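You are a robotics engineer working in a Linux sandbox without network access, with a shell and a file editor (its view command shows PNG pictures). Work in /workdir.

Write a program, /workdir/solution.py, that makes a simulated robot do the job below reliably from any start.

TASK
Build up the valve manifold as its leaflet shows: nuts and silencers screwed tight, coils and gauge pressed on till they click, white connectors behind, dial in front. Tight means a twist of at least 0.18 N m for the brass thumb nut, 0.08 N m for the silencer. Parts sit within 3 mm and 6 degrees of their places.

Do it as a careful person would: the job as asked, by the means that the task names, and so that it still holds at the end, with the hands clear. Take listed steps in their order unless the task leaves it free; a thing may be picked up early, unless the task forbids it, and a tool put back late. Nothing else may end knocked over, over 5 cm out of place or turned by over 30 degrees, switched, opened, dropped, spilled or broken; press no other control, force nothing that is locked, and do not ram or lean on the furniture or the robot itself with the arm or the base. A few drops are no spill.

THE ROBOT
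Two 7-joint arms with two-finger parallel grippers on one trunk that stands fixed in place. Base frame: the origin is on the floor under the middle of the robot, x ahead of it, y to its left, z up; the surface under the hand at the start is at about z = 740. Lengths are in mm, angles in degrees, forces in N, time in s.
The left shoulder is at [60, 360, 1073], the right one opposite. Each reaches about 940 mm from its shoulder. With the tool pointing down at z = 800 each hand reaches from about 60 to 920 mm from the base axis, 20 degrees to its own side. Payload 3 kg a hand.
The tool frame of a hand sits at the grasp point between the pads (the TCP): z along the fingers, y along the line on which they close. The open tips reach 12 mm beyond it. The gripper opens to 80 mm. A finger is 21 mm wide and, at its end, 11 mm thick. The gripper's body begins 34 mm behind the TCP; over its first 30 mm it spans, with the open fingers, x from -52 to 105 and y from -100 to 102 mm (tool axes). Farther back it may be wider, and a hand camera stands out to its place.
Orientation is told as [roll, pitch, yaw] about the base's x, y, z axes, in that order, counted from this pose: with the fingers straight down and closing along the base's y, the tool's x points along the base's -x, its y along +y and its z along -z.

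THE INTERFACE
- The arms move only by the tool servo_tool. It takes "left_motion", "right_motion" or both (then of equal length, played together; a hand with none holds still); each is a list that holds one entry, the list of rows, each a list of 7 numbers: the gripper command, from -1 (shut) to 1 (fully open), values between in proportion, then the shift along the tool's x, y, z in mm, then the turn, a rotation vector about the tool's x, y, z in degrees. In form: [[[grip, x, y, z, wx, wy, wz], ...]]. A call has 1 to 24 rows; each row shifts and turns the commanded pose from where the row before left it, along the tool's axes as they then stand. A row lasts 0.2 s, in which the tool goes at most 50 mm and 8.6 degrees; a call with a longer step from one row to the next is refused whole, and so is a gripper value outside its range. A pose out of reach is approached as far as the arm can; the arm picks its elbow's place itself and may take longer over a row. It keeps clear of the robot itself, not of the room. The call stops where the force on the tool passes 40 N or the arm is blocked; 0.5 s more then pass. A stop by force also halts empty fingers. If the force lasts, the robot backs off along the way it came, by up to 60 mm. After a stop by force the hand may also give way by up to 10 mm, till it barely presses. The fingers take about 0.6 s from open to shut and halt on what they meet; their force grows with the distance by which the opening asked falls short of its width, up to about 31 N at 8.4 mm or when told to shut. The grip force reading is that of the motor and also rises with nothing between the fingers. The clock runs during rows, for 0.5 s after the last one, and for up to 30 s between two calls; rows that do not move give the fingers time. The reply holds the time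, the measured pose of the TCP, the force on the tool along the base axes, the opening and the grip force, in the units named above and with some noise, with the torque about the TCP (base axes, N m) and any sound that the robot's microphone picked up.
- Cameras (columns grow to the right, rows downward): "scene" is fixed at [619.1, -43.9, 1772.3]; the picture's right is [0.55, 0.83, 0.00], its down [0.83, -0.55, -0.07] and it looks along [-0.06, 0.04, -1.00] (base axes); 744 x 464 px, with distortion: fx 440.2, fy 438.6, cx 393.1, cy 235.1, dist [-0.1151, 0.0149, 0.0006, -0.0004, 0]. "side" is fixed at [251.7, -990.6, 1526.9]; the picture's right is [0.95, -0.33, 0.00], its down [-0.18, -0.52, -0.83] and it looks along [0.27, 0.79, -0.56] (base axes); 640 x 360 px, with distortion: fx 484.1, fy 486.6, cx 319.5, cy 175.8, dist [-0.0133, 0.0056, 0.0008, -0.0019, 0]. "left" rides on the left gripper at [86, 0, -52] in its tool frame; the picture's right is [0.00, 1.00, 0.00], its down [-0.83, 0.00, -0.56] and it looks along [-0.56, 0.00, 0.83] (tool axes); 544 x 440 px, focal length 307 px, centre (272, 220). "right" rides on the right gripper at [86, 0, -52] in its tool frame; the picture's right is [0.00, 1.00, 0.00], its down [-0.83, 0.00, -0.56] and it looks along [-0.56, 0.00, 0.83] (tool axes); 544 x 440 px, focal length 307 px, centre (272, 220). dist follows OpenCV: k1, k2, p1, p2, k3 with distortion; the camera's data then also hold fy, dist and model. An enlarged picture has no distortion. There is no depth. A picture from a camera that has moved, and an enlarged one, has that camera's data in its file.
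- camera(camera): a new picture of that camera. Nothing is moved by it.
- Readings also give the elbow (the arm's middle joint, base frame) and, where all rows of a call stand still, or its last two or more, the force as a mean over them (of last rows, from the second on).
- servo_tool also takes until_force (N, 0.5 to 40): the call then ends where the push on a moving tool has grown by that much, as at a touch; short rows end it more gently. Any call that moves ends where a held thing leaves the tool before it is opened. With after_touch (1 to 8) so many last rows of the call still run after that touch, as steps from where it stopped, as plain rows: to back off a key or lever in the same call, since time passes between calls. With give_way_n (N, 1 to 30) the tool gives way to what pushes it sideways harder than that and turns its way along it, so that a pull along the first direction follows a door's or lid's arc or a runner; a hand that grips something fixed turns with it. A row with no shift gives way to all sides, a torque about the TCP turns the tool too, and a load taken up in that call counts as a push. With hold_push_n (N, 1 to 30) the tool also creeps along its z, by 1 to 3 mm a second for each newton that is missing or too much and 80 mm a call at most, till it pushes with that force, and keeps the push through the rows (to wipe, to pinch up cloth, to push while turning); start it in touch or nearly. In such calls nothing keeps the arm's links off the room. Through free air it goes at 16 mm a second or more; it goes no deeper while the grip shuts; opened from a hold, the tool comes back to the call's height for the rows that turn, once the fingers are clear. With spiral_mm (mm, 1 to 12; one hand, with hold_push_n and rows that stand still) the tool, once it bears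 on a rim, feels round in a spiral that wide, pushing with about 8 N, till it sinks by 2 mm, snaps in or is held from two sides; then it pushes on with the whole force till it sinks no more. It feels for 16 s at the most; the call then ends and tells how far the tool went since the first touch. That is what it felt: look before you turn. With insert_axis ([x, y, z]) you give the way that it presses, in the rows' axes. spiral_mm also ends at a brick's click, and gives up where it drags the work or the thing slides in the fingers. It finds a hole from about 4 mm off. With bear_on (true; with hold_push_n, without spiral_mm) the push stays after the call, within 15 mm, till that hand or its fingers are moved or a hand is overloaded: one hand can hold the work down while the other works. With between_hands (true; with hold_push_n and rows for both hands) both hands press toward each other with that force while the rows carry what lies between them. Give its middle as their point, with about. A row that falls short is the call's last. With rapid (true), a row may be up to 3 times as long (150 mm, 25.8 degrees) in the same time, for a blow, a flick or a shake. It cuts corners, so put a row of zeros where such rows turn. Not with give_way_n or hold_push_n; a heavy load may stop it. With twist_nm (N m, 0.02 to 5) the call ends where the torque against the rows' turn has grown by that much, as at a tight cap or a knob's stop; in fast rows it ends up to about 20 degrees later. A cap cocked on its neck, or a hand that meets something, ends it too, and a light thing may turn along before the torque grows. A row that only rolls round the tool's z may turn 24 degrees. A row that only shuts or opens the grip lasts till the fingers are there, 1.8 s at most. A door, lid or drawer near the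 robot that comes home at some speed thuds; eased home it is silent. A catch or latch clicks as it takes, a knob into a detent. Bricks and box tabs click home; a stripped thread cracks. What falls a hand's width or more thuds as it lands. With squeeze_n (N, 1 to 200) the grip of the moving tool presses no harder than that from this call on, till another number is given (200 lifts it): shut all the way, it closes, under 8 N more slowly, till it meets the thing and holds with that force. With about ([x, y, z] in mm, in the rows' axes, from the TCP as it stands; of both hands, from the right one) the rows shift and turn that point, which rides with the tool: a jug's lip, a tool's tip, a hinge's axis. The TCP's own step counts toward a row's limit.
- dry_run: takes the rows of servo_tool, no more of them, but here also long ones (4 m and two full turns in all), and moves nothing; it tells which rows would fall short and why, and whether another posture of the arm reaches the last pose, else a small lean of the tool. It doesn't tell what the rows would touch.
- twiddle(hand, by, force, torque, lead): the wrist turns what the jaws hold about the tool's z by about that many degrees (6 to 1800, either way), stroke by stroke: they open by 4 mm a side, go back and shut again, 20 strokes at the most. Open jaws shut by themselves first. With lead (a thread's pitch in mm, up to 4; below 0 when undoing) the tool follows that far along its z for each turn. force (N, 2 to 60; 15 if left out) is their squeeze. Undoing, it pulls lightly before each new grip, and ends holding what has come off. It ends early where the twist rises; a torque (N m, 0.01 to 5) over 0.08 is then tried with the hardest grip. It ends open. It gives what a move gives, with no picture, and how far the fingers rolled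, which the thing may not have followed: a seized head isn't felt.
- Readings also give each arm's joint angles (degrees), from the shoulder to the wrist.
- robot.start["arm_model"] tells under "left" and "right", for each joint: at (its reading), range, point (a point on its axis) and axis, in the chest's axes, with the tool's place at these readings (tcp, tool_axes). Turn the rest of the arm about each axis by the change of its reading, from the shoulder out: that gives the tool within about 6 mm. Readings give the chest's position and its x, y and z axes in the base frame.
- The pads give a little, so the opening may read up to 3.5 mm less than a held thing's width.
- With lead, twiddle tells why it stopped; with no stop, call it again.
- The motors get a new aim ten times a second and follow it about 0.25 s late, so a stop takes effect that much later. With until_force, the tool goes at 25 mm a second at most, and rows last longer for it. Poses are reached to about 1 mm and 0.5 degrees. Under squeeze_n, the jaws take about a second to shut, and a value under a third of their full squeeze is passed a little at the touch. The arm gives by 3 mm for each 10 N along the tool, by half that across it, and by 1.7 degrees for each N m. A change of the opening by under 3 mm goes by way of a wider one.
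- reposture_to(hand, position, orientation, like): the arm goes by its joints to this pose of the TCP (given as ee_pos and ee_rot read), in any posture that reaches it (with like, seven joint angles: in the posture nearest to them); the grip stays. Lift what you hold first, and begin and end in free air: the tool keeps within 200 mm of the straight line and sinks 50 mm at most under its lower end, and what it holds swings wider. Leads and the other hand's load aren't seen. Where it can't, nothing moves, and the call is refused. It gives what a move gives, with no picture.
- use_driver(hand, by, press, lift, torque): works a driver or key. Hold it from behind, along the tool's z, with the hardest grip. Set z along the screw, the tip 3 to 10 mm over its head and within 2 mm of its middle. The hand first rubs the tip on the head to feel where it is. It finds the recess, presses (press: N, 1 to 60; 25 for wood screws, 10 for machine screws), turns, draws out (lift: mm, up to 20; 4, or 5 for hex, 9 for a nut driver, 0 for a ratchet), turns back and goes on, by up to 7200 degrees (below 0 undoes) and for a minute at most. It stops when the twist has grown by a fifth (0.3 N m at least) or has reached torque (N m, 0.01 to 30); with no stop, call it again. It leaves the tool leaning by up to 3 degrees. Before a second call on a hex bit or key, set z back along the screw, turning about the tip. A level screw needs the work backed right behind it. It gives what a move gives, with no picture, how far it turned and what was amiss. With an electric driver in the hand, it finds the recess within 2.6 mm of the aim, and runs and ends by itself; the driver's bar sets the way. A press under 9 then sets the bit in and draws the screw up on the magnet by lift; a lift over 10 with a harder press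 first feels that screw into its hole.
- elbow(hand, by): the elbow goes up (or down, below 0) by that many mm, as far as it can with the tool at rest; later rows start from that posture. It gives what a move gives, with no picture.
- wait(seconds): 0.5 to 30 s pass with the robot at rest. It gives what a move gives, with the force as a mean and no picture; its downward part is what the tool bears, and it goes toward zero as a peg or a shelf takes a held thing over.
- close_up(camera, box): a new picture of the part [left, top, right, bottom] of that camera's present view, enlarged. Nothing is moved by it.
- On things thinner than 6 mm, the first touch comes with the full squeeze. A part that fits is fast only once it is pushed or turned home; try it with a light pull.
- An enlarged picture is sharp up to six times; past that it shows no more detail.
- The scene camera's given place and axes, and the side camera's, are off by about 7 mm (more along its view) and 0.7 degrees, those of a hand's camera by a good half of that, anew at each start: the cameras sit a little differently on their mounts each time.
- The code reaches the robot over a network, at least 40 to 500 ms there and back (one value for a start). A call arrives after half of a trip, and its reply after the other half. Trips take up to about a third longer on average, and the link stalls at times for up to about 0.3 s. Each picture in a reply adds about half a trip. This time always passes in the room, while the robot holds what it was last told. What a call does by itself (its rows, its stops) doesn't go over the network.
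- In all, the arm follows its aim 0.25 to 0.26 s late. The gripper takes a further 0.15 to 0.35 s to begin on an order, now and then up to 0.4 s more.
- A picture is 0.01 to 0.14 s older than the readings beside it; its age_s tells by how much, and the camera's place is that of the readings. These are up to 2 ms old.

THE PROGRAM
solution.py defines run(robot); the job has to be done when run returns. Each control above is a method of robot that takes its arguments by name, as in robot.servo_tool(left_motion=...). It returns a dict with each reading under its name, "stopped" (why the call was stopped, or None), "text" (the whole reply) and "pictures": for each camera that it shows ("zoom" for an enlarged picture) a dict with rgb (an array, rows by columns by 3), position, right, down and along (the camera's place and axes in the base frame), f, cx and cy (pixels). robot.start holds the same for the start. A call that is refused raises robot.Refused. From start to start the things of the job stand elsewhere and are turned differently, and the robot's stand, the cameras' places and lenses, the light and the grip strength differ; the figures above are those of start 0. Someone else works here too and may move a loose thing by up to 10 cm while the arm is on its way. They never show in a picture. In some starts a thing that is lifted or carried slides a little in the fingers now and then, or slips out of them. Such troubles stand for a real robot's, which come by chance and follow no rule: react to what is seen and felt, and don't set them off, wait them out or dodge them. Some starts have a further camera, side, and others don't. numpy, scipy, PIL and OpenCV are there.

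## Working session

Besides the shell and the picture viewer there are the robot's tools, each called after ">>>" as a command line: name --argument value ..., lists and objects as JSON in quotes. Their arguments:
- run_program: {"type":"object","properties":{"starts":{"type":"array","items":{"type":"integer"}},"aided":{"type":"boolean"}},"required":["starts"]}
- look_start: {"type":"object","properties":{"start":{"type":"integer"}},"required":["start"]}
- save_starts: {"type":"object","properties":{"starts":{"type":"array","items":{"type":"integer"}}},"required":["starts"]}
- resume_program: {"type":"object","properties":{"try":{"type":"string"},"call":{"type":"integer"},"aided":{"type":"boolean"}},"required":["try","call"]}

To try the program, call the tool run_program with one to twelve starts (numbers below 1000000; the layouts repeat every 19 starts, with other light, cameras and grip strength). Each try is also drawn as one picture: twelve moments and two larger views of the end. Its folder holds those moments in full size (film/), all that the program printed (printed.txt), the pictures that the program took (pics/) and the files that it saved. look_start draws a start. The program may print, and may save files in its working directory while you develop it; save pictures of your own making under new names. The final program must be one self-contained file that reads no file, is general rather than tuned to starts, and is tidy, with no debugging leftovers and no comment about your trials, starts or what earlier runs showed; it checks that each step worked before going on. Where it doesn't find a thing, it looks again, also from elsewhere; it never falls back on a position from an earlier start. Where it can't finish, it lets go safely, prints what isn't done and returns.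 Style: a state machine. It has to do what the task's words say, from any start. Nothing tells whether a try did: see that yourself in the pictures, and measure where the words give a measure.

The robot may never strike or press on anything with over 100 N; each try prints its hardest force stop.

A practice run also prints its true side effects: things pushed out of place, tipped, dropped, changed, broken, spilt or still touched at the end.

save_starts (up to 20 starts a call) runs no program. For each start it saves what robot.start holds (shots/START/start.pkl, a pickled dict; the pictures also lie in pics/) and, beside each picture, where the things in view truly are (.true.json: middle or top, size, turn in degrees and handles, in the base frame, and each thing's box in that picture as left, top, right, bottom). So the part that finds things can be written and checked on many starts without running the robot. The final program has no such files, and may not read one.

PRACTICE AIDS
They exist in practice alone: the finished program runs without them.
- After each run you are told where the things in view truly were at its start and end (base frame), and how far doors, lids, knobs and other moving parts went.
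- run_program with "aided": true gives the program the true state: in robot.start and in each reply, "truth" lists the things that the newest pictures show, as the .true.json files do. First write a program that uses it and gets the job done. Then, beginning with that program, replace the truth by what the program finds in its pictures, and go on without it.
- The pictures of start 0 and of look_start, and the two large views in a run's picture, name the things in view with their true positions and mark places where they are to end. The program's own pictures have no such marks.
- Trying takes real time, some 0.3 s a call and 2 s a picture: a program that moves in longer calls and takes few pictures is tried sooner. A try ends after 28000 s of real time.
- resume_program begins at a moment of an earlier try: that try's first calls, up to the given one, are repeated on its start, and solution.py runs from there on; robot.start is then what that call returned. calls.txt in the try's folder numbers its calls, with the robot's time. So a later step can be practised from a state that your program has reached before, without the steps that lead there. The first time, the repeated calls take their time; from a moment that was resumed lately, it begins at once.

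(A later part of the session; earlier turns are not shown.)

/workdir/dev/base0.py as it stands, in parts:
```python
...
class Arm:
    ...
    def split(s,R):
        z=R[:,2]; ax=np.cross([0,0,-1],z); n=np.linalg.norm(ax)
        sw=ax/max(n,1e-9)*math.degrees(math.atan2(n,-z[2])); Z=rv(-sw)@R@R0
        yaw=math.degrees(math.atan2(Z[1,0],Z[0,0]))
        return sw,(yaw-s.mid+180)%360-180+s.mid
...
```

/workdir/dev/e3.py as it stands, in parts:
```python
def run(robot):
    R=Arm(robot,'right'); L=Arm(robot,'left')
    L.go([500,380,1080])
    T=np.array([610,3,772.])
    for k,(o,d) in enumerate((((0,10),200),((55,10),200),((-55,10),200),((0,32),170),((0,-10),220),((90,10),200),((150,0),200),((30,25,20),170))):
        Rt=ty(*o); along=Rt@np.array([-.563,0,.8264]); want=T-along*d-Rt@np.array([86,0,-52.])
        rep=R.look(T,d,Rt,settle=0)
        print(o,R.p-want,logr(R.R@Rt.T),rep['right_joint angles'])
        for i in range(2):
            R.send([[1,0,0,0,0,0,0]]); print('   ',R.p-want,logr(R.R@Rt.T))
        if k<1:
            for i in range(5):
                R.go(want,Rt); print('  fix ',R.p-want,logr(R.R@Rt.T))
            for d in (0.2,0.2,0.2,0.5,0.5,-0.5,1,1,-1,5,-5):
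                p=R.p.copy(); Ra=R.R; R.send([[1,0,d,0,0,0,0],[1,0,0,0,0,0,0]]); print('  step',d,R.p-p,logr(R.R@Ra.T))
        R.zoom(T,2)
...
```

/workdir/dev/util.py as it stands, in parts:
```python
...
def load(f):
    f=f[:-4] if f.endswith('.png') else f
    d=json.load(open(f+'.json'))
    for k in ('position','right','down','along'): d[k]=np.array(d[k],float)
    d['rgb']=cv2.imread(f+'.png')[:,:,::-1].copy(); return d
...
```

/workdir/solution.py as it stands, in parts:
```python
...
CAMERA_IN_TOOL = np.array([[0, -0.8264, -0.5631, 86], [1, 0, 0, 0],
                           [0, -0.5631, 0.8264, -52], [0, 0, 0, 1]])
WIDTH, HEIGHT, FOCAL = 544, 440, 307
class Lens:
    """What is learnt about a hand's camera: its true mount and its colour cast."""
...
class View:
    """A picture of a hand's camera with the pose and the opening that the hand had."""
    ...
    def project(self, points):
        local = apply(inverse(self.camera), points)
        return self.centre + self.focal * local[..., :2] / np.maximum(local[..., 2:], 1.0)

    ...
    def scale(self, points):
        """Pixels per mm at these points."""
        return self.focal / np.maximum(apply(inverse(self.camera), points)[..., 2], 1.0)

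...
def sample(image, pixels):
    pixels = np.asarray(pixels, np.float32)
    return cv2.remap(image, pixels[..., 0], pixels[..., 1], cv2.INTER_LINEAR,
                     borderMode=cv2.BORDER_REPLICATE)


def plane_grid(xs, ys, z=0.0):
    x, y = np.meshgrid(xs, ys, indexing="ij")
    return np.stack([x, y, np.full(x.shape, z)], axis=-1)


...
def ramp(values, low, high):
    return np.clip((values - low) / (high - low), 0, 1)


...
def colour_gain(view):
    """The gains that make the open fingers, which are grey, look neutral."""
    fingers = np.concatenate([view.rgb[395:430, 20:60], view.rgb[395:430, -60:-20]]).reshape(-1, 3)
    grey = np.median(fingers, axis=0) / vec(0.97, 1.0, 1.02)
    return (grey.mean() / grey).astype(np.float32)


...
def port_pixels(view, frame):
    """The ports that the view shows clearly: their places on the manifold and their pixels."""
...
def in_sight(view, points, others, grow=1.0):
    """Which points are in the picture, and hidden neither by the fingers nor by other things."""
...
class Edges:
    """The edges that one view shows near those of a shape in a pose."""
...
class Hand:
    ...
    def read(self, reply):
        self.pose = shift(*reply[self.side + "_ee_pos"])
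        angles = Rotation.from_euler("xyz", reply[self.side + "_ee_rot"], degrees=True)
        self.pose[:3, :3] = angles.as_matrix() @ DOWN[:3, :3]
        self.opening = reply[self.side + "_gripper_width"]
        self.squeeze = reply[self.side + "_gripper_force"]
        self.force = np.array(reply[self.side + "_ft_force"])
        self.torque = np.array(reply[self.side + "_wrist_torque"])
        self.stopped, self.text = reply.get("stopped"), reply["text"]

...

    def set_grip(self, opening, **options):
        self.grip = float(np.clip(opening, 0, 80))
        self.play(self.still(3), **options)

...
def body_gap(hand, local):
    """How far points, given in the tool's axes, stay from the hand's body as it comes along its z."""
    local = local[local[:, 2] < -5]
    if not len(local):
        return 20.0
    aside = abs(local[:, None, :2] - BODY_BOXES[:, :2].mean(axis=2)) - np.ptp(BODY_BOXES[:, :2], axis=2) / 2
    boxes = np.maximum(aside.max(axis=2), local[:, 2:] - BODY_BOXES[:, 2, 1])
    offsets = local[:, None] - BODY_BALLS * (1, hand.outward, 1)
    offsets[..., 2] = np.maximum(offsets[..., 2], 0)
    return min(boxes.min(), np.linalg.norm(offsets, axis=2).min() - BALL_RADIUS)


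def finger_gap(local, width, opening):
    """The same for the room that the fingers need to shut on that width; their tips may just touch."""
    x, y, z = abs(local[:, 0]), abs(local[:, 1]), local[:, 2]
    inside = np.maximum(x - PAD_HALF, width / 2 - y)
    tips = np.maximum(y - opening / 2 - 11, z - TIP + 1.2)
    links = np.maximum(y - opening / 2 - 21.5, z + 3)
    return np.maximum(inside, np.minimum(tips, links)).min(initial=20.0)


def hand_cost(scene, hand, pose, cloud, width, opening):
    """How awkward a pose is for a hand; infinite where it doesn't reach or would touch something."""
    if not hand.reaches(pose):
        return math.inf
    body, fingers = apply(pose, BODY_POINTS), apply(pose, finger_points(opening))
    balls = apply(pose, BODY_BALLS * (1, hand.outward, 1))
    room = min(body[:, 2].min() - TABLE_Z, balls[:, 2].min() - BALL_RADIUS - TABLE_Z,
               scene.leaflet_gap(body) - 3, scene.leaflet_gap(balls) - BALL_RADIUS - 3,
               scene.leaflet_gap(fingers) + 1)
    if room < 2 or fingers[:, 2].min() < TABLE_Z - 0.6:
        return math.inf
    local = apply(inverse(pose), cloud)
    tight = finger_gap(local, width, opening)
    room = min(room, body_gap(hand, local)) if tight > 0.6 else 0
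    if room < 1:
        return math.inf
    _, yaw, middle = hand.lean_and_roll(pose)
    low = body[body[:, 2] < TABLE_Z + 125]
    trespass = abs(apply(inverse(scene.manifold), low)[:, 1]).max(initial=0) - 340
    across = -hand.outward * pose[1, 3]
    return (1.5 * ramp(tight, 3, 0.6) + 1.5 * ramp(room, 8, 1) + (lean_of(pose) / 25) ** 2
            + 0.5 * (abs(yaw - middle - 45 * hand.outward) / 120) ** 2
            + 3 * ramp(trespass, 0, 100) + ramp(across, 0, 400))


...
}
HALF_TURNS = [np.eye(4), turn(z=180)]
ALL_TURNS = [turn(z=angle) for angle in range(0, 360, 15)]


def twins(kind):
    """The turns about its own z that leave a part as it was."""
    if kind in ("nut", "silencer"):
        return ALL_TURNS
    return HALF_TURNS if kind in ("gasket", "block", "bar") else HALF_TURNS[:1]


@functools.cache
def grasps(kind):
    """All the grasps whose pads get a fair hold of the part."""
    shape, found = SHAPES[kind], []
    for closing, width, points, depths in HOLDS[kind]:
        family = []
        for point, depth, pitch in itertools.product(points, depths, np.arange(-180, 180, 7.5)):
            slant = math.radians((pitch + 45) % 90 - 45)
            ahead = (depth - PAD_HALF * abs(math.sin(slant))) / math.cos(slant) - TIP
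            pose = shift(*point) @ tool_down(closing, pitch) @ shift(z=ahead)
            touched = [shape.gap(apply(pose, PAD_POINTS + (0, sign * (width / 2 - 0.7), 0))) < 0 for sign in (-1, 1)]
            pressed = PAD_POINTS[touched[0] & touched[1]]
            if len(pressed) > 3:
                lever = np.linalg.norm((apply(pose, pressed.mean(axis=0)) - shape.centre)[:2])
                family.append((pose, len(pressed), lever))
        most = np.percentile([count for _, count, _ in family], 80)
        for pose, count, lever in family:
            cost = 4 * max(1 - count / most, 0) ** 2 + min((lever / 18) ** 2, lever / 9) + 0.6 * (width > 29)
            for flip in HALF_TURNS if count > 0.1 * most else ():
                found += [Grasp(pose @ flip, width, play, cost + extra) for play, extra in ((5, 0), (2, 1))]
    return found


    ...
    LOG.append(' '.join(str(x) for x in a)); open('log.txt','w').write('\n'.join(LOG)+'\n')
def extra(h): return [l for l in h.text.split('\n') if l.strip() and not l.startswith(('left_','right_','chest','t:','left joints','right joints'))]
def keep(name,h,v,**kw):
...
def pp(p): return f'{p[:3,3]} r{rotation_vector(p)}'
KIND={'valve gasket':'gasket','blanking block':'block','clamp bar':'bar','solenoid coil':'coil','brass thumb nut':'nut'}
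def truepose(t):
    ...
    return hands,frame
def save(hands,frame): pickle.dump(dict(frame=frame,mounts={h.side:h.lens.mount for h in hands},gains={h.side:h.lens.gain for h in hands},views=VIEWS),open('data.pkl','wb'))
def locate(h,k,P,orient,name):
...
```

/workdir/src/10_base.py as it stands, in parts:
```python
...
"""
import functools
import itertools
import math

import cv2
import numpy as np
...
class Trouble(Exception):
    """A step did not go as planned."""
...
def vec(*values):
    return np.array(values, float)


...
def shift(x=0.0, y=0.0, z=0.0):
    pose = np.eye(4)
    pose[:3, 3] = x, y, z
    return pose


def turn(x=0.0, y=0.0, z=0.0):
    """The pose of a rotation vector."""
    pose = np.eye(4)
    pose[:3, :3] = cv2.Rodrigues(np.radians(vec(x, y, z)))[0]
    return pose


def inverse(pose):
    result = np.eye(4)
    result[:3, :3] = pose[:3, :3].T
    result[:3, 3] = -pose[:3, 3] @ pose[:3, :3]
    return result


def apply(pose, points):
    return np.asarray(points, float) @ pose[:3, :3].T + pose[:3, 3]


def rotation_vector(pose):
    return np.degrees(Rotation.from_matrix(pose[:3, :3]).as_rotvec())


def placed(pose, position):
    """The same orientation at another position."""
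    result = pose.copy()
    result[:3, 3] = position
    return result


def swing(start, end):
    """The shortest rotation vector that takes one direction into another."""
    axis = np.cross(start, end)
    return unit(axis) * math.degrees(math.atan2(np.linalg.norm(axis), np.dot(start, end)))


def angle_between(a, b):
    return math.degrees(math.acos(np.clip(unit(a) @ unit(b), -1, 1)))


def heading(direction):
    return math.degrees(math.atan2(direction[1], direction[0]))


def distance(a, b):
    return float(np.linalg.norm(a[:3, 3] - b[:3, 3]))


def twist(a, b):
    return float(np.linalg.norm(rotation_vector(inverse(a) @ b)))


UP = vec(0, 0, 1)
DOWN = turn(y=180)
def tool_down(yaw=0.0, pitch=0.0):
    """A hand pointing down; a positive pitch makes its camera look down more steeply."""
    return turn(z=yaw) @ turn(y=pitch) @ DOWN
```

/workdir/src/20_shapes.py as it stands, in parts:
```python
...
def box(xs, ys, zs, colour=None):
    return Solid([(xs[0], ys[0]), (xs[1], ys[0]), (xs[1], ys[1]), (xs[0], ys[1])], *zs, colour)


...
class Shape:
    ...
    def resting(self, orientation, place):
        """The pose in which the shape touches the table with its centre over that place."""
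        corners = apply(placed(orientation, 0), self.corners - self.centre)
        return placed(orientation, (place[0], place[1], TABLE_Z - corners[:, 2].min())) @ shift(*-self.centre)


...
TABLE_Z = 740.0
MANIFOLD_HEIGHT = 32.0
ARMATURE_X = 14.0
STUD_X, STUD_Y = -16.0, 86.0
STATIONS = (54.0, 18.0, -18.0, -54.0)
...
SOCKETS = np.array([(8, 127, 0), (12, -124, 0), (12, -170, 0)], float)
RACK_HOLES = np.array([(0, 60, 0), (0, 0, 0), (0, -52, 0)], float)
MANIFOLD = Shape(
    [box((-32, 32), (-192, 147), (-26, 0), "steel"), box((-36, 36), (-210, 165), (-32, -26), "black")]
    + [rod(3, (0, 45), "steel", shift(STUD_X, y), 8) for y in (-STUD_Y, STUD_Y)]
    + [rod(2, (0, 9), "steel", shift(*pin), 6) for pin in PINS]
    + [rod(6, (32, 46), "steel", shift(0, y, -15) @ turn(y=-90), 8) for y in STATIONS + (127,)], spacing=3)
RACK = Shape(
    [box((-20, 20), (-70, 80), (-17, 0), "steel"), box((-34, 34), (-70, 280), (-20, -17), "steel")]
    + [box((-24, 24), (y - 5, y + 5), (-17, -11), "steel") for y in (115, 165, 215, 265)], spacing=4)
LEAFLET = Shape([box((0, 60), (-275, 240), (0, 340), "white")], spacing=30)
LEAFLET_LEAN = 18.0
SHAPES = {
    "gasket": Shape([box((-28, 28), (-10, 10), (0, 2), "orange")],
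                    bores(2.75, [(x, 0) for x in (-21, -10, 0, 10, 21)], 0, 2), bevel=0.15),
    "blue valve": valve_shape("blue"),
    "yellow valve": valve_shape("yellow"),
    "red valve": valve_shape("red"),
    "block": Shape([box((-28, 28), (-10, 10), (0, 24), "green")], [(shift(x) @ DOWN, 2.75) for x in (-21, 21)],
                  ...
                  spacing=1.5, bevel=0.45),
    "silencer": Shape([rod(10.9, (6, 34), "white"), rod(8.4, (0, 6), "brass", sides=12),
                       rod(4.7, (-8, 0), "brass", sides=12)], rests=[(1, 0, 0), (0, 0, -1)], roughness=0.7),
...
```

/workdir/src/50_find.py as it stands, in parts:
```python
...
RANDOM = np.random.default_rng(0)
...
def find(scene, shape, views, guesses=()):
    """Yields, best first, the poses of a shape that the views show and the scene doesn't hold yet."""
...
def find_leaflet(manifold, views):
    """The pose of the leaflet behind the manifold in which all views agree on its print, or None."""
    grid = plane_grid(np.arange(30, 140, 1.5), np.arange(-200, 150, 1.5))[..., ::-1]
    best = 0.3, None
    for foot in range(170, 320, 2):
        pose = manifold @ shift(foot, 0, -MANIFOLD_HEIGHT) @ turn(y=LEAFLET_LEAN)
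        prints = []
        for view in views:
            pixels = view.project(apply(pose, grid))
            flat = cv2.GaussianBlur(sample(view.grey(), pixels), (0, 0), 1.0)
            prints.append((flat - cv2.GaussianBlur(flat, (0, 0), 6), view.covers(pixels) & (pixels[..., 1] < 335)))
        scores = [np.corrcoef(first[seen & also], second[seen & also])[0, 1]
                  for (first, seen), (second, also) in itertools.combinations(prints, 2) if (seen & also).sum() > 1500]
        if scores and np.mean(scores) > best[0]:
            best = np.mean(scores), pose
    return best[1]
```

```bash
cd /workdir && cat > src/45_scene.py <<'E'
# ---------------------------------------------------------------- what is known about the bench

BENCH_FRONT = -112.0


@dataclasses.dataclass(eq=False)
class Part:
    kind: str
    pose: np.ndarray

    @property
    def shape(self):
        return SHAPES[self.kind]

    @property
    def centre(self):
        return apply(self.pose, self.shape.centre)


@dataclasses.dataclass(eq=False)
class Seat:
    """A place for a part, and how the part goes in; the heights count from the place."""

    kind: str
    pose: np.ndarray
    entry: float = 8.0      # the part is lowered by feel from here
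    drop: float = 1.0       # it may be let go from here
    caught: float = 30.0    # under this it has gone in, and isn't stopped by a rim
    clicks: bool = False
    torque: float = 0.0     # N m, for a screwed part
    cost: float = 0.0
    is_fast: bool = False

    @property
    def needs_fastening(self):
        return (self.clicks or self.torque > 0) and not self.is_fast

    def height(self, pose):
        return pose[2, 3] - self.pose[2, 3]

    def holds(self, part):
        """Whether the part sits here, or waits here to be pressed or screwed home."""
        aside = np.linalg.norm(part.pose[:2, 3] - self.pose[:2, 3])
        highest = self.caught if self.needs_fastening else 2.2
        if part.kind != self.kind or aside > 2.2 or not -2.2 < self.height(part.pose) < highest:
            return False
        if self.torque:
            return angle_between(part.pose[:3, 2], UP) < (12 if self.needs_fastening else 5)
        return min(twist(part.pose @ twin, self.pose) for twin in twins(self.kind)) < 4.5


def leaflet_seats(manifold):
    """The seats in the order in which the leaflet fills them."""
    def seats(kinds, places, *heights, **fastening):
        return [Seat(kind, manifold @ shift(*place), *heights, **fastening) for kind, place in zip(kinds, places)]

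    return (seats(["gasket"] * 4, [(0, y, 0) for y in STATIONS], 11, 4, 6)
            + seats(["blue valve", "yellow valve", "block", "red valve"], [(0, y, 2) for y in STATIONS], 9, 2, 4.5)
            + seats(["bar"], [(STUD_X, 0, 26)], 21, 0, 3)
            + seats(["nut"] * 2, [(STUD_X, y, 34) for y in (STUD_Y, -STUD_Y)], 13, 6, 8.7, torque=0.26)
            + seats(["coil"] * 3, [(ARMATURE_X, STATIONS[k], 26) for k in (0, 1, 3)], 21, 0, 9, clicks=True)
            + seats(["gauge"], SOCKETS[:1], 16, 0, 5, clicks=True)
            + seats(["silencer"] * 2, SOCKETS[1:], 13, 3, 7.5, torque=0.125))


def overlap(shape, pose, other, other_pose, grow):
    """The share of a shape's skin that lies within another shape grown by that much."""
    if np.linalg.norm(apply(pose, shape.centre) - apply(other_pose, other.centre)) > shape.radius + other.radius:
        return 0.0
    return float(np.mean(other.gap(apply(inverse(other_pose) @ pose, shape.skin[::3])) < grow))


def leaflet_pose(manifold, foot):
    return manifold @ shift(foot, 0, -MANIFOLD_HEIGHT) @ turn(y=LEAFLET_LEAN)


class Scene:
    """The fixed things and the parts, where they were last seen."""

    def __init__(self, manifold):
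        self.manifold, self.seats = manifold, leaflet_seats(manifold)
        self.rack, self.leaflet = None, leaflet_pose(manifold, 200)
        self.parts, self.shunned = [], []

    def occupant(self, seat):
        return next((part for part in self.parts if seat.holds(part)), None)

    def open_seats(self):
        return [seat for seat in self.seats if seat.needs_fastening or not self.occupant(seat)]

    def loose(self, kind=None):
        return [part for part in self.parts
                if kind in (None, part.kind) and not any(seat.holds(part) for seat in self.seats)]

    def stands(self, shape):
        """The poses, other than on the table, in which a shape can stand upright."""
        poses = [seat.pose for seat in self.seats if SHAPES[seat.kind] is shape]
        if self.rack is not None and shape in (SHAPES["gauge"], SHAPES["silencer"]):
            poses += [self.rack @ shift(*hole) for hole in RACK_HOLES]
        return poses

    def floors(self, shape, pose):
        return {stand[2, 3] for stand in self.stands(shape) if distance(stand, pose) < 7}

    def things(self, *without):
        fixed = [(MANIFOLD, self.manifold)] + ([] if self.rack is None else [(RACK, self.rack)])
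        return fixed + [(part.shape, part.pose) for part in self.parts if part not in without]

    def cloud(self, centre, *without):
        """Points on all the things that a hand at this place could meet."""
        points = np.concatenate([apply(pose, shape.skin) for shape, pose in self.things(*without)])
        away = np.linalg.norm(points - centre, axis=1)
        return points[away < np.where(points[:, 2] > TABLE_Z + 12, 170, 110)]

    def gaps(self, points, *without):
        """How far each point is from the nearest thing, as far as that is under 10 mm."""
        middle = points.mean(axis=0)
        spread = np.linalg.norm(points - middle, axis=1).max()
        gaps = [LEAFLET.gap(apply(inverse(self.leaflet), points))]
        for shape, pose in self.things(*without):
            local, centre = apply(inverse(pose), points), apply(inverse(pose), middle)
            gaps += [solid.gap(local) for solid in shape.solids if solid.gap(centre) < spread + 10]
        return np.min(gaps, axis=0)

    def is_free(self, shape, pose, limit=0.15):
        """Whether a shape in this pose is on the bench and takes room that nothing else has."""
        if apply(inverse(self.manifold) @ pose, shape.centre)[0] < BENCH_FRONT:
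            return False
        if any(distance(seat.pose, pose) < 3 and not self.occupant(seat) for seat in self.seats):
            limit += 0.15
        return all(overlap(shape, pose, other, other_pose, 0.6) < limit + 0.35 if other is shape
                   else overlap(shape, pose, other, other_pose, -1.5) < limit
                   for other, other_pose in self.things() + [(LEAFLET, self.leaflet)])

    def abroad(self, points):
        """From 0 to 1, how far points lie out among the neighbours' things."""
        y = apply(inverse(self.manifold), points)[..., 1]
        return ramp(y, -335, -400) + ramp(y, 260, 350)

    def plausibility(self, shape, pose):
        """From 0 to 1, how likely a shape is to lie like this."""
        skin = apply(pose, shape.skin)
        is_flat = (shape.rests @ pose[2, :3] > 0.996) & (skin[:, 2].min() < TABLE_Z + 1.5)
        gap = self.gaps(skin).min()
        support = 1.0 if is_flat[0] else 0.9 if is_flat.any() or gap < 2.5 else 0.75
        clash = ramp(gap, -1.5, -4) if pose[2, 2] < 0.99 else 0
        return support * (1 - 0.15 * self.abroad(pose[:3, 3])) * (1 - 0.3 * clash)

    def leaflet_gap(self, points):
        return LEAFLET.gap(apply(inverse(self.leaflet), points)).min()


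E
python - <<'E'
def sub(f,a,b):
    s=open(f).read(); assert s.count(a)==1,(f,a); open(f,'w').write(s.replace(a,b))
sub('/workdir/src/45_scene.py','''        if any(distance(seat.pose, pose) < 3 and not self.occupant(seat) for seat in self.seats):
            limit += 0.15
''','')
sub('/workdir/src/10_base.py','import functools\n','import dataclasses\nimport functools\n')
sub('/workdir/src/10_base.py','import math\n','import math\nimport re\n')
sub('/workdir/src/50_find.py','pose = manifold @ shift(foot, 0, -MANIFOLD_HEIGHT) @ turn(y=LEAFLET_LEAN)','pose = leaflet_pose(manifold, foot)')
s=open('/workdir/src/20_shapes.py').read()
s=s.rstrip('\n')+'''
HALF_TURNS = [np.eye(4), turn(z=180)]
ALL_TURNS = [turn(z=angle) for angle in range(0, 360, 15)]


def twins(kind):
    """The turns about its own z that leave a part as it was."""
    if kind in ("nut", "silencer"):
        return ALL_TURNS
    return HALF_TURNS if kind in ("gasket", "block", "bar") else HALF_TURNS[:1]


'''
open('/workdir/src/20_shapes.py','w').write(s)
s=open('/workdir/src/50_find.py').read()
s=s.rstrip('\n')+'''


def review(scene, views, subject=None):
    """Corrects the poses of the parts that the views show well, and forgets those that are gone."""
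    loose = scene.loose()
    for part in sorted(scene.parts, key=lambda part: part is not subject):
        shape, others = part.shape, scene.things(part)
        skin = apply(part.pose, shape.skin[::7])
        showing = [view for view in views if part is subject or in_sight(view, skin, others).mean() > 0.7]
        if len(showing) < 2:
            continue
        is_settled = part is not subject and part not in loose
        if is_settled and Fit(shape, part.pose, showing, others).agreement > 0.6 * shape.least_agreement:
            continue
        result = fit(shape, part.pose, showing, others, scene.floors(shape, part.pose))
        part.pose = result.pose
        if result.agreement < 0.8 * shape.least_agreement:
            scene.parts.remove(part)


def take_stock(scene, views):
    """Brings the scene up to date with the views, and adds the missing things that they show."""
    review(scene, views)
    for kind in ("blue valve", "yellow valve", "red valve", "block", "gasket", "nut", "coil", "gauge", "silencer", "bar"):
        if kind == "coil" and scene.rack is None:
            scene.rack = next(find(scene, RACK, views), None)
        missing = sum(seat.kind == kind for seat in scene.seats) - sum(part.kind == kind for part in scene.parts)
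        for pose in itertools.islice(find(scene, SHAPES[kind], views, scene.stands(SHAPES[kind])), missing):
            scene.parts.append(Part(kind, pose))


'''
open('/workdir/src/50_find.py','w').write(s)
E
cat > src/60_hand.py <<'E'
# ---------------------------------------------------------------- hands

SAFE_Z = 845.0
TIP, PAD_HALF, WIDE_OPEN = 12.0, 10.5, 80.0
BODY_BOXES = np.array([[(-30, 30), (-102, 102), (-110, -33)], [(-52, -28), (-16, 16), (-82, -44)],
                       [(70, 108), (-16, 16), (-85, -47)], [(30, 75), (-8, 8), (-112, -66)],
                       [(-72, 72), (-72, 72), (-150, -112)], [(-50, 50), (-50, 50), (-300, -105)]], float)
BODY_BALLS, BALL_RADIUS = np.array([(0, -55, -72.0), (0, 55, -79.5)]), 50.0
BODY_POINTS = np.concatenate([box(*sides).skin(25) for sides in BODY_BOXES])
NO_LOAD = np.zeros((0, 3))


def finger_points(opening):
    half = opening / 2
    return np.array([(x, sign * y, z) for x in (-PAD_HALF, PAD_HALF) for sign in (-1, 1)
                     for y, z in ((half, TIP), (half + 11, TIP), (half + 21.5, -3))])


class Hand:
    """One arm with its gripper and camera."""

    def __init__(self, robot, side):
        self.robot, self.side = robot, side
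        self.outward = 1 if side == "left" else -1
        self.shoulder = np.array(robot.start["chest position"]) + robot.start["arm_model"][side]["point"][0]
        self.balls = BODY_BALLS * (1, self.outward, 1)
        self.park = placed(tool_down(), (450, 400 * self.outward, 1000))
        self.lens, self.sounds, self.load = Lens(), "", NO_LOAD
        self.read(robot.start)
        self.aim, self.grip = self.pose.copy(), WIDE_OPEN

    def read(self, reply):
        self.pose = shift(*reply[self.side + "_ee_pos"])
        angles = Rotation.from_euler("xyz", reply[self.side + "_ee_rot"], degrees=True)
        self.pose[:3, :3] = angles.as_matrix() @ DOWN[:3, :3]
        self.opening = reply[self.side + "_gripper_width"]
        self.torque = reply[self.side + "_wrist_torque"][2]
        self.stopped = reply.get("stopped")
        self.sounds += "".join(re.findall(r"^heard:.*", reply["text"], re.MULTILINE))

    def lean_and_roll(self, pose):
        """An orientation as a lean from straight down and a yaw, and the middle of the wrist's range of yaws."""
        lean = swing(-UP, pose[:3, 2])
        yaw = heading(-(turn(*-lean) @ pose)[:3, 0])
        middle = heading(pose[:3, 3] - self.shoulder) - 45 * self.outward
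        return lean, (yaw - middle + 180) % 360 - 180 + middle, middle

    def reaches(self, pose):
        _, yaw, middle = self.lean_and_roll(pose)
        wrist = apply(inverse(pose @ shift(z=-210)), self.shoulder)
        stretch = math.hypot(math.hypot(wrist[0], wrist[1]) - 88, wrist[2])
        return stretch < 708 and abs(yaw - middle) < 152

    def outline(self, pose):
        """Points on the hand, its open fingers and what it carries."""
        return apply(pose, np.concatenate([BODY_POINTS, finger_points(WIDE_OPEN), self.load]))

    def raised(self, pose):
        """The pose, lifted if need be till the hand and its load clear all the parts."""
        return shift(z=max(SAFE_Z - self.outline(pose)[:, 2].min(), 0)) @ pose

    def facing(self, point, away, orientation):
        """The pose in which the camera has the point in its middle, that far away."""
        camera = placed(orientation, 0) @ self.lens.mount
        return placed(orientation, point - away * camera[:3, 2] - camera[:3, 3])

    def path(self, poses, step, angle=7.5, ease=False):
        """Poses in short steps from the present aim through the given ones; with ease, the last grow shorter."""
        for start, end in zip([self.aim, *poses], poses):
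            (lean0, yaw0, _), (lean1, yaw1, _) = self.lean_and_roll(start), self.lean_and_roll(end)
            turning = np.linalg.norm(lean1 - lean0) + abs(yaw1 - yaw0)
            count = math.ceil(max(distance(start, end) / step, turning / angle, 0.5))
            shares = np.arange(1, count + 1.0)
            if ease and end is poses[-1]:
                shares = np.r_[shares[:-1], count - vec(0.45, 0.15, 0.03, 0)]
            for share in shares / count:
                yield placed(turn(*(lean0 + share * (lean1 - lean0))) @ tool_down(yaw0 + share * (yaw1 - yaw0)),
                             start[:3, 3] + share * (end - start)[:3, 3])

    def row(self, *change):
        return [float(value) for value in (2 * self.grip / WIDE_OPEN - 1, *(change or [0] * 6))]

    def rows(self, path):
        poses = [self.aim, *path]
        changes = [inverse(start) @ end for start, end in zip(poses, poses[1:])]
        return [self.row(*change[:3, 3], *rotation_vector(change)) for change in changes]

    def play(self, rows, **options):
        """Runs rows of any number; tells whether they were stopped."""
        for first in range(0, len(rows), 24):
            batch = rows[first:first + 24]
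            self.read(self.robot.servo_tool(**{self.side + "_motion": [batch]}, **options))
            for row in batch:
                self.aim = self.aim @ shift(*row[1:4]) @ turn(*row[4:])
            if self.stopped:
                self.aim = self.pose.copy()
                break
        return bool(self.stopped)

    def can_follow(self, poses):
        rows = self.rows(self.path(poses, 250, 70))
        return "short" not in self.robot.dry_run(**{self.side + "_motion": [rows]})["text"]

    def move(self, *poses, step=40.0):
        """Goes through these poses in free air and comes to rest at the last."""
        goal = poses[-1]
        if not self.play(self.rows(self.path(poses, step, ease=True)) + [self.row()] * 2):
            self.settle(goal, 1.6)
        if self.stopped or distance(self.pose, goal) > 5 or twist(self.pose, goal) > 3:
            raise Trouble(f"the {self.side} hand did not get to {goal[:3, 3].round()}")

    def settle(self, goal, tolerance=0.5):
        """Takes out what is left between the hand and a pose close by."""
        for _ in range(3):
            if self.stopped or max(distance(self.pose, goal), 1.5 * twist(self.pose, goal)) < tolerance:
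                break
            error = inverse(self.pose) @ goal
            self.aim = goal @ inverse(shift(*0.75 * error[:3, 3]) @ turn(*0.75 * rotation_vector(error)))
            self.feel(goal, 8, 4)

    def feel(self, goal, force, step):
        """Creeps toward a pose; tells whether the hand met something on the way."""
        return self.play(self.rows(self.path([goal], step)) + [self.row()], until_force=force)

    def spiral(self, radius):
        """Feels round for a hole while pushing straight down."""
        downward = [float(value) for value in -self.pose[2, :3]]
        self.play([self.row()] * 2, hold_push_n=8, spiral_mm=radius, insert_axis=downward)
        self.aim = self.pose.copy()

    def roll(self, angle, **options):
        """Turns about the tool's z, clockwise from behind; tells whether that was stopped."""
        count = math.ceil(abs(angle) / 20 + 1e-6)
        return self.play([self.row(0, 0, 0, 0, 0, angle / count)] * count, **options)

    def mean_torque(self):
        readings = []
        for _ in range(4):
            self.play([self.row()] * 2)
            readings.append(self.torque)
        return np.mean(readings)

    def set_grip(self, opening, **options):
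        self.grip = min(opening, WIDE_OPEN)
        self.play([self.row()] * 3, **options)

    def holds(self, width):
        return width - 3.5 < self.opening < width + 1.5

    def look(self, point=None, span=None):
        """A picture; with a point, enlarged so that it shows span mm around it."""
        if point is None:
            picture = self.robot.camera(camera=self.side)["pictures"][self.side]
        else:
            local = apply(inverse(self.pose @ self.lens.mount), point)
            size = PICTURE_SIZE * np.clip(span * FOCAL / local[2] / PICTURE_SIZE[1], 1 / 6, 0.98)
            corner = np.clip((PICTURE_SIZE - size) / 2 + FOCAL * local[:2] / local[2], 0, PICTURE_SIZE - size)
            edges = [int(value) for value in (*corner, *(corner + size))]
            picture = self.robot.close_up(camera=self.side, box=edges)["pictures"]["zoom"]
        axes = np.stack([picture[name] for name in ("right", "down", "along")], axis=1)
        tool = np.eye(4)
        tool[:3, :3] = Rotation.from_matrix(axes @ CAMERA_IN_TOOL[:3, :3].T).as_matrix()
        tool[:3, 3] = picture["position"] - apply(tool, CAMERA_IN_TOOL[:3, 3])
        return View(self.lens, tool, self.opening, picture)


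# ---------------------------------------------------------------- routes and viewpoints

def leaflet_room(scene, hand, pose, points):
    return min(scene.leaflet_gap(points), scene.leaflet_gap(apply(pose, hand.balls)) - BALL_RADIUS)


def is_clear(scene, hand, pose, margin):
    """Whether the hand reaches a pose, above the parts and off the leaflet."""
    points = hand.outline(pose)
    return hand.reaches(pose) and points[:, 2].min() > SAFE_Z - 8 and leaflet_room(scene, hand, pose, points) > margin


def route(scene, hand, goal):
    """Waypoints from one raised pose to another."""
    ends = [leaflet_room(scene, hand, pose, hand.outline(pose)) for pose in (hand.aim, goal)]
    margin = min(20, min(ends) - 1)
    for back, rise in ((0, 0), (0, 30), (45, 0), (45, 40), (100, 50), (170, 80)):
        detour = shift(-back, 0, rise)
        way = [detour @ hand.aim, detour @ goal, goal] if back or rise else [goal]
        if all(is_clear(scene, hand, pose, margin) for pose in list(hand.path(way, 30, 12))[1:-1]):
            return way
    raise Trouble(f"no way for the {hand.side} hand to {goal[:3, 3].round()}")


def viewpoint(scene, hand, points, others, taken, away):
    """A pose from which the hand's camera sees most of the points, and otherwise than from the poses taken."""
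    centre, options = points.mean(axis=0), []
    sights = [(pose @ hand.lens.mount)[:3, 3] - centre for pose in taken]
    near_yaw = hand.lean_and_roll(taken[0] if taken else hand.aim)[1]
    for yaw, pitch in itertools.product(range(-150, 151, 30), (-22, 0, 22)):
        pose = hand.raised(hand.facing(centre, away, tool_down(yaw, pitch)))
        if is_clear(scene, hand, pose, 20):
            view = View(hand.lens, pose, WIDE_OPEN)
            apart = min((angle_between(view.camera[:3, 3] - centre, sight) for sight in sights), default=90)
            turning = abs(hand.lean_and_roll(pose)[1] - near_yaw)
            options.append((2.5 * ramp(apart, 38, 10) - 3 * in_sight(view, points, others).mean()
                            + turning / 250 + abs(pitch) / 100 + RANDOM.uniform(0, 0.15), pose))
    if not options:
        raise Trouble(f"the {hand.side} hand can't look at {centre.round()}")
    return min(options, key=lambda option: option[0])[1]


E
cat > src/65_plan.py <<'E'
# ---------------------------------------------------------------- choosing grasps

BACK = 45.0
RELEASE = 3.6
PAD_POINTS = plane_grid(np.linspace(-9.6, 9.6, 13), np.arange(-2.75, TIP, 0.5)).reshape(-1, 3)[:, [0, 2, 1]]


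def body_gap(hand, local):
    """How far points, given in the tool's axes, stay from the hand's body as it comes along its z."""
    local = local[local[:, 2] < -5]
    if not len(local):
        return 20.0
    aside = abs(local[:, None, :2] - BODY_BOXES[:, :2].mean(axis=2)) - np.ptp(BODY_BOXES[:, :2], axis=2) / 2
    boxes = np.maximum(aside.max(axis=2), local[:, 2:] - BODY_BOXES[:, 2, 1])
    offsets = local[:, None] - hand.balls
    offsets[..., 2] = np.maximum(offsets[..., 2], 0)
    return min(boxes.min(), np.linalg.norm(offsets, axis=2).min() - BALL_RADIUS)


def finger_gap(local, width, opening):
    """The same for the room that the fingers need to shut on that width; their tips may just touch."""
    x, y, z = abs(local[:, 0]), abs(local[:, 1]), local[:, 2]
    inside = np.maximum(x - PAD_HALF, width / 2 - y)
    tips = np.maximum(y - opening / 2 - 11, z - TIP + 1.2)
    links = np.maximum(y - opening / 2 - 21.5, z + 3)
    return np.maximum(inside, np.minimum(tips, links)).min(initial=20.0)


def lean_of(pose):
    return angle_between(pose[:3, 2], -UP)


def hand_cost(scene, hand, pose, cloud, width, opening):
    """How awkward a pose is for a hand; infinite where it doesn't reach or would touch something."""
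    back = pose @ shift(z=-BACK)
    if not hand.reaches(pose) or not hand.reaches(back):
        return math.inf
    body, fingers = apply(pose, BODY_POINTS), apply(pose, finger_points(opening))
    room = min(body[:, 2].min() - TABLE_Z, apply(pose, hand.balls)[:, 2].min() - BALL_RADIUS - TABLE_Z,
               leaflet_room(scene, hand, pose, body) - 3, scene.leaflet_gap(fingers) + 1,
               leaflet_room(scene, hand, back, apply(back, BODY_POINTS)) - 3)
    if room < 2 or fingers[:, 2].min() < TABLE_Z - 0.6:
        return math.inf
    local = apply(inverse(pose), cloud)
    tight = finger_gap(local, width, opening)
    room = min(room, body_gap(hand, local)) if tight > 0.6 else 0
    if room < 1:
        return math.inf
    _, yaw, middle = hand.lean_and_roll(pose)
    low = body[body[:, 2] < TABLE_Z + 125]
    trespass = abs(apply(inverse(scene.manifold), low)[:, 1]).max(initial=0) - 340
    across = -hand.outward * pose[1, 3]
    shunned = sum(ramp(twist(pose, other), 30, 10) for other in scene.shunned if distance(pose, other) < 10)
    return (1.5 * ramp(tight, 3, 0.6) + 1.5 * ramp(room, 8, 1) + (lean_of(pose) / 25) ** 2
            + 0.5 * (abs(yaw - middle - 45 * hand.outward) / 120) ** 2
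            + 3 * ramp(trespass, 0, 100) + ramp(across, 0, 400) + 2 * shunned)


@dataclasses.dataclass
class Grasp:
    pose: np.ndarray        # of the tool, in the part's frame
    contact: np.ndarray     # the middle of where the pads touch, in the tool's frame
    width: float
    opening: float
    cost: float


# For each way to shut on a part: its heading in the part's frame, the width there,
# the points to aim at, and how far the fingertips may pass them.
BODY_HOLDS = [(0, 20, [(x, 0, 12) for x in (-4, 0, -10, 6, -17, 14)], (0, -3.5, 5, 9.5)),
              (90, 56, [(0, y, 12) for y in (0, -5, 5)], (0, -3.5, 5, 9.5))]
HOLDS = {
    "gasket": [(0, 20, [(x, 0, 1) for x in (0, 6, 12, 18, 23)], (1, 2.5, 4.5)),
               (90, 56, [(0, y, 1) for y in (0, 5, 9)], (1, 2.5, 4.5))],
    "blue valve": BODY_HOLDS, "yellow valve": BODY_HOLDS, "red valve": BODY_HOLDS, "block": BODY_HOLDS,
    "bar": [(90, 18, [(0, y, 4) for y in (0, 8, 16, 22, 30, 45, 60, 75, 88)], (3, 1))],
    "nut": [(0, 25.4, [(0, 0, 10)], (7.5, 4))],
    "coil": [(0, 22, [(x, 0, 12) for x in (0, -4, 4)], (0, -3.5, 5, 9.5)), (90, 29.7, [(3.85, 0, 12)], (1, -2, 6))],
    "silencer": [(0, 21.8, [(0, 0, z) for z in (22, 16)], (6, 1, 10))],
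    "gauge": [(90, 20, [(0, 0, 30.3)], (4, -2, -8)), (0, 40, [(x, 0, 30.3) for x in (0, 3, -3, 6, -6)], (8, 4))],
}


@functools.cache
def grasps(kind):
    """All the grasps whose pads get a fair hold of the part."""
    shape, found = SHAPES[kind], []
    for closing, width, points, depths in HOLDS[kind]:
        family = []
        for point, depth, pitch in itertools.product(points, depths, np.arange(-180, 180, 7.5)):
            slant = math.radians((pitch + 45) % 90 - 45)
            ahead = (depth - PAD_HALF * abs(math.sin(slant))) / math.cos(slant) - TIP
            pose = shift(*point) @ tool_down(closing, pitch) @ shift(z=ahead)
            touched = [shape.gap(apply(pose, PAD_POINTS + (0, sign * (width / 2 - 0.7), 0))) < 0 for sign in (-1, 1)]
            pressed = PAD_POINTS[touched[0] & touched[1]]
            if len(pressed) > 3:
                family.append((pose, len(pressed), pressed.mean(axis=0)))
        most = np.percentile([count for _, count, _ in family], 80)
        for (pose, count, contact), flip in itertools.product(family, HALF_TURNS):
            view = View(Lens(), pose @ flip, width)
            lever = np.linalg.norm((apply(pose, contact) - shape.centre)[:2])
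            cost = (4 * max(1 - count / most, 0) ** 2 + min((lever / 18) ** 2, lever / 9) + 0.6 * (width > 29)
                    + 2 * (not view.covers(view.project(shape.corners), 15).any()))
            if count > 0.1 * most:
                found += [Grasp(pose @ flip, apply(flip, contact), width, width + 2 * play, cost + extra)
                          for play, extra in ((5, 0), (2, 1))]
    return found


def free_yaws(scene, hands, part, position, width, opening):
    """The hand that can turn farthest while it points down at the part, and its first and last yaw."""
    cloud, options = scene.cloud(position, part), []
    for hand in hands:
        yaws = hand.lean_and_roll(placed(DOWN, position))[2] + np.arange(140, -141, -10)
        costs = {yaw: hand_cost(scene, hand, placed(tool_down(yaw), position), cloud, width, opening) for yaw in yaws}
        for is_free, span in itertools.groupby(yaws, lambda yaw: costs[yaw] < math.inf):
            span = list(span)
            if is_free and len(span) > 3:
                options.append((len(span) + 3 * hand.outward * np.sign(position[1]), hand, span[0], span[-1]))
    if not options:
        raise Trouble(f"no room to work on the {part.kind}")
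    return max(options, key=lambda option: option[0])[1:]


# ---------------------------------------------------------------- choosing what to move

LIFTS = np.r_[0.5:6:0.5, 6:14:1.5, 16:50:4]


@dataclasses.dataclass
class Plan:
    """Which hand takes a part how, and to which seat."""

    hand: Hand
    part: Part
    grasp: Grasp
    start: np.ndarray       # the part's pose, and the same at the seat, turned to suit the grasp
    target: np.ndarray
    seat: Seat
    way_out: np.ndarray
    cost: float

    @property
    def pick(self):
        return self.start @ self.grasp.pose


def lying_over(scene, shape, pose, *without):
    """The loose parts that a shape would meet if it were lifted straight up from that pose."""
    skin, found = apply(pose, shape.skin), []
    for other in scene.loose():
        if other not in without and np.linalg.norm((other.centre - skin.mean(0))[:2]) < shape.radius + other.shape.radius:
            local, upward = apply(inverse(other.pose), skin), other.pose[2, :3]
            below = local[(other.shape.gap(local) > -0.5) | (not without)]
            if sum((other.shape.gap(below + lift * upward) < -0.8).sum() > 2 for lift in LIFTS) > 0:
                found.append(other)
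    return found


def way_out_of(scene, part):
    """The shortest sideways step after which nothing fixed is over the part, or None."""
    skin, loose = apply(part.pose, part.shape.skin), scene.loose() + [part]
    skin = skin[scene.gaps(skin, *loose) > -0.7]
    steps = [vec(0, 0, 0)]
    if not scene.floors(part.shape, part.pose):
        steps += [apply(turn(z=angle), (length, 0, 1.5)) for length in (6, 12) for angle in range(0, 360, 45)]
    for step in steps:
        stops = [step / 2, step] + [step + UP * lift for lift in LIFTS[3::3]]
        if all(scene.gaps(skin + stop, *loose).min() > -0.8 for stop in stops):
            return step
    return None if len(steps) > 1 else steps[0]


def best_plan(scene, hands, part, seats, limit=30.0):
    """The least awkward way to bring the part to one of the seats, or None."""
    way_out, turns = way_out_of(scene, part), twins(part.kind)
    if way_out is None or not seats:
        return None
    near, own = scene.cloud(part.centre, part), apply(part.pose, part.shape.skin)
    clouds = {seat: scene.cloud(seat.pose[:3, 3], part) for seat in seats}

    def bound(pose, grasp):
        lean = min(lean_of(pose @ twin @ grasp.pose) for twin in turns[::max(1, len(turns) // 12)])
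        return (lean / 25) ** 2 if lean < 56 else math.inf

    def pick_cost(hand, start, grasp):
        pose = start @ grasp.pose
        if lean_of(pose) > 56 or body_gap(hand, apply(inverse(pose), own)) < 1:
            return math.inf
        return hand_cost(scene, hand, pose, near, grasp.width, grasp.opening)

    ranked, best = [], None
    for grasp in grasps(part.kind):
        first = grasp.cost + bound(part.pose, grasp)
        if first < limit:
            ends = sorted(((seat.cost + bound(seat.pose, grasp), seat) for seat in seats), key=lambda end: end[0])
            ranked.append((first + ends[0][0], grasp, ends))
    for (least, grasp, ends), hand in itertools.product(sorted(ranked, key=lambda entry: entry[0]), hands):
        if least > limit:
            break
        cost, start = min(((grasp.cost + pick_cost(hand, part.pose @ twin, grasp), part.pose @ twin) for twin in turns),
                          key=lambda option: option[0])
        lifted = shift(*(way_out + 15 * UP)) @ start @ grasp.pose
        if cost + ends[0][0] > limit or hand_cost(scene, hand, lifted, near, grasp.width, grasp.width) == math.inf:
            continue
        for (end_bound, seat), twin in itertools.product(ends, turns):
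            if cost + end_bound > limit:
                break
            pose = shift(z=seat.drop) @ seat.pose @ twin @ grasp.pose
            total = cost + seat.cost + hand_cost(scene, hand, pose, clouds[seat], grasp.width, grasp.width + RELEASE)
            if total < limit:
                best, limit = Plan(hand, part, grasp, start, seat.pose @ twin, seat, way_out, total), total
    return best


def cheapest_plan(scene, hands, parts, seat, limit):
    best = None
    for part in parts:
        best = best_plan(scene, hands, part, [seat], best.cost if best else limit) or best
    return best


def spare_seats(scene, part):
    """Seats for a part in each of its rests and headings, each at a roomy place of the table."""
    corner, shape = scene.manifold @ shift(BENCH_FRONT + 10, -335, -MANIFOLD_HEIGHT), part.shape
    free = np.pad(np.ones((580, 290), np.uint8), 1)
    for thing, pose in scene.things(part):
        for solid in thing.solids:
            corners = apply(inverse(corner) @ pose, solid.corners)[:, :2]
            cv2.fillConvexPoly(free, cv2.convexHull(corners.round().astype(np.int32)), 0)
    room, seats = cv2.distanceTransform(free, cv2.DIST_L2, 3), []
    places = plane_grid(np.arange(0, 290, 8), np.arange(0, 580, 8)).reshape(-1, 3)
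    remote = np.linalg.norm(apply(corner, places) - (part.centre + scene.manifold[:3, 3]) / 2, axis=1)
    for (rank, rest), yaw in itertools.product(enumerate(shape.rests), range(0, 360, 45)):
        orientation = turn(z=yaw) @ turn(*swing(rest + 1e-6, UP))
        outline = apply(orientation, shape.skin[::5] - shape.centre)
        clearance = sample(room, (places[:, None] + outline)[..., :2]).min(axis=1)
        best = (np.minimum(clearance, 45) - 0.03 * remote).argmax()
        if clearance[best] > 6:
            pose = shape.resting(corner @ orientation, apply(corner, places[best]))
            seats.append(Seat(part.kind, pose, cost=3 * (rank > 0) + 2 * ramp(clearance[best], 40, 6)))
    return seats


def stopovers(scene, hands, part, seat):
    """The spare seats from which the part could go on to its own."""
    found, start = [], part.pose
    for spare in spare_seats(scene, part):
        part.pose = spare.pose
        onward = best_plan(scene, hands, part, [seat], 11)
        if onward:
            found.append(dataclasses.replace(spare, cost=onward.cost))
    part.pose = start
    return found


def next_plan(scene, hands, seat):
    """The next move toward filling a seat: a part straight to it, or else something set aside first."""
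    parts, intruders = scene.loose(seat.kind), lying_over(scene, SHAPES[seat.kind], seat.pose)
    covers = {part: [other for other in intruders if other is not part]
              + lying_over(scene, part.shape, part.pose, part) for part in parts}
    ready = [part for part in parts if not covers[part]]

    def plans():
        yield cheapest_plan(scene, hands, ready, seat, 13)
        for cover in itertools.chain(*covers.values()):
            yield best_plan(scene, hands, cover, spare_seats(scene, cover))
        for part in ready:
            yield best_plan(scene, hands, part, stopovers(scene, hands, part, seat), 20)
        yield cheapest_plan(scene, hands, parts, seat, 30)
        for part in parts:
            skin = apply(part.pose, part.shape.skin)
            gaps = {other: other.shape.gap(apply(inverse(other.pose), skin)).min() for other in scene.loose()}
            for other in sorted(gaps, key=gaps.get):
                if other is not part and gaps[other] < 35:
                    yield best_plan(scene, hands, other, spare_seats(scene, other))

    return next(filter(None, plans()), None)


E
cat > src/70_job.py <<'E'
# ---------------------------------------------------------------- the job

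MOST_SETBACKS = 12
CLICK_FORCE = 24.0
# Yaw, pitch, distance and sideways offset of the pictures of the ports, for the left hand.
PORT_LOOKS = [(0, 25, 190, 85), (0, 10, 190, -85), (0, 20, 150, 0), (15, -15, 140, 0), (-90, 10, 160, 0), (-150, 0, 160, 0)]
# Place over the manifold and pitch of the pictures of the whole bench, for the left hand.
BENCH_LOOKS = [(0, 80, 10), (100, 80, 0), (110, 240, 0), (0, 240, 10)]
# The width across a screwed part, and the height over its seat at which the TCP turns it.
TURNING_HOLDS = {"nut": (25.4, 20.5), "silencer": (21.8, 37.0)}
GASKET_NUDGES = [(0.9, 0), (-0.9, 0), (0, 0.9), (0, -0.9), (1.8, 0), (-1.8, 0)]


class Job:
    """A state machine: each state is a method that does one step, checks it and returns the next state."""

    def __init__(self, robot):
        self.robot = robot
        self.hands = [Hand(robot, side) for side in ("right", "left")]
        self.hand = self.hands[0]
        self.scene, self.is_calibrated = Scene(shift(630, 0, TABLE_Z + MANIFOLD_HEIGHT)), False
        self.seat = self.part = self.plan = self.held = self.focus = self.stroke_ends = None
        self.surveys = self.attempts = self.strokes = 0
        self.setbacks = collections.Counter()

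    def run(self):
        state = self.locate
        while state:
            try:
                state = state()
            except (Trouble, self.robot.Refused) as trouble:
                print(f"{state.__name__}: {trouble}")
                state = None if state == self.finish else self.recover

    # ------------------------------------------------------------ moves that several states share

    def go(self, hand, goal, grip=None):
        """Takes a hand over the parts to a raised pose, with the other one out of its way."""
        other = self.hands[hand is self.hands[0]]
        for mover, pose in ((other, other.park), (hand, goal)):
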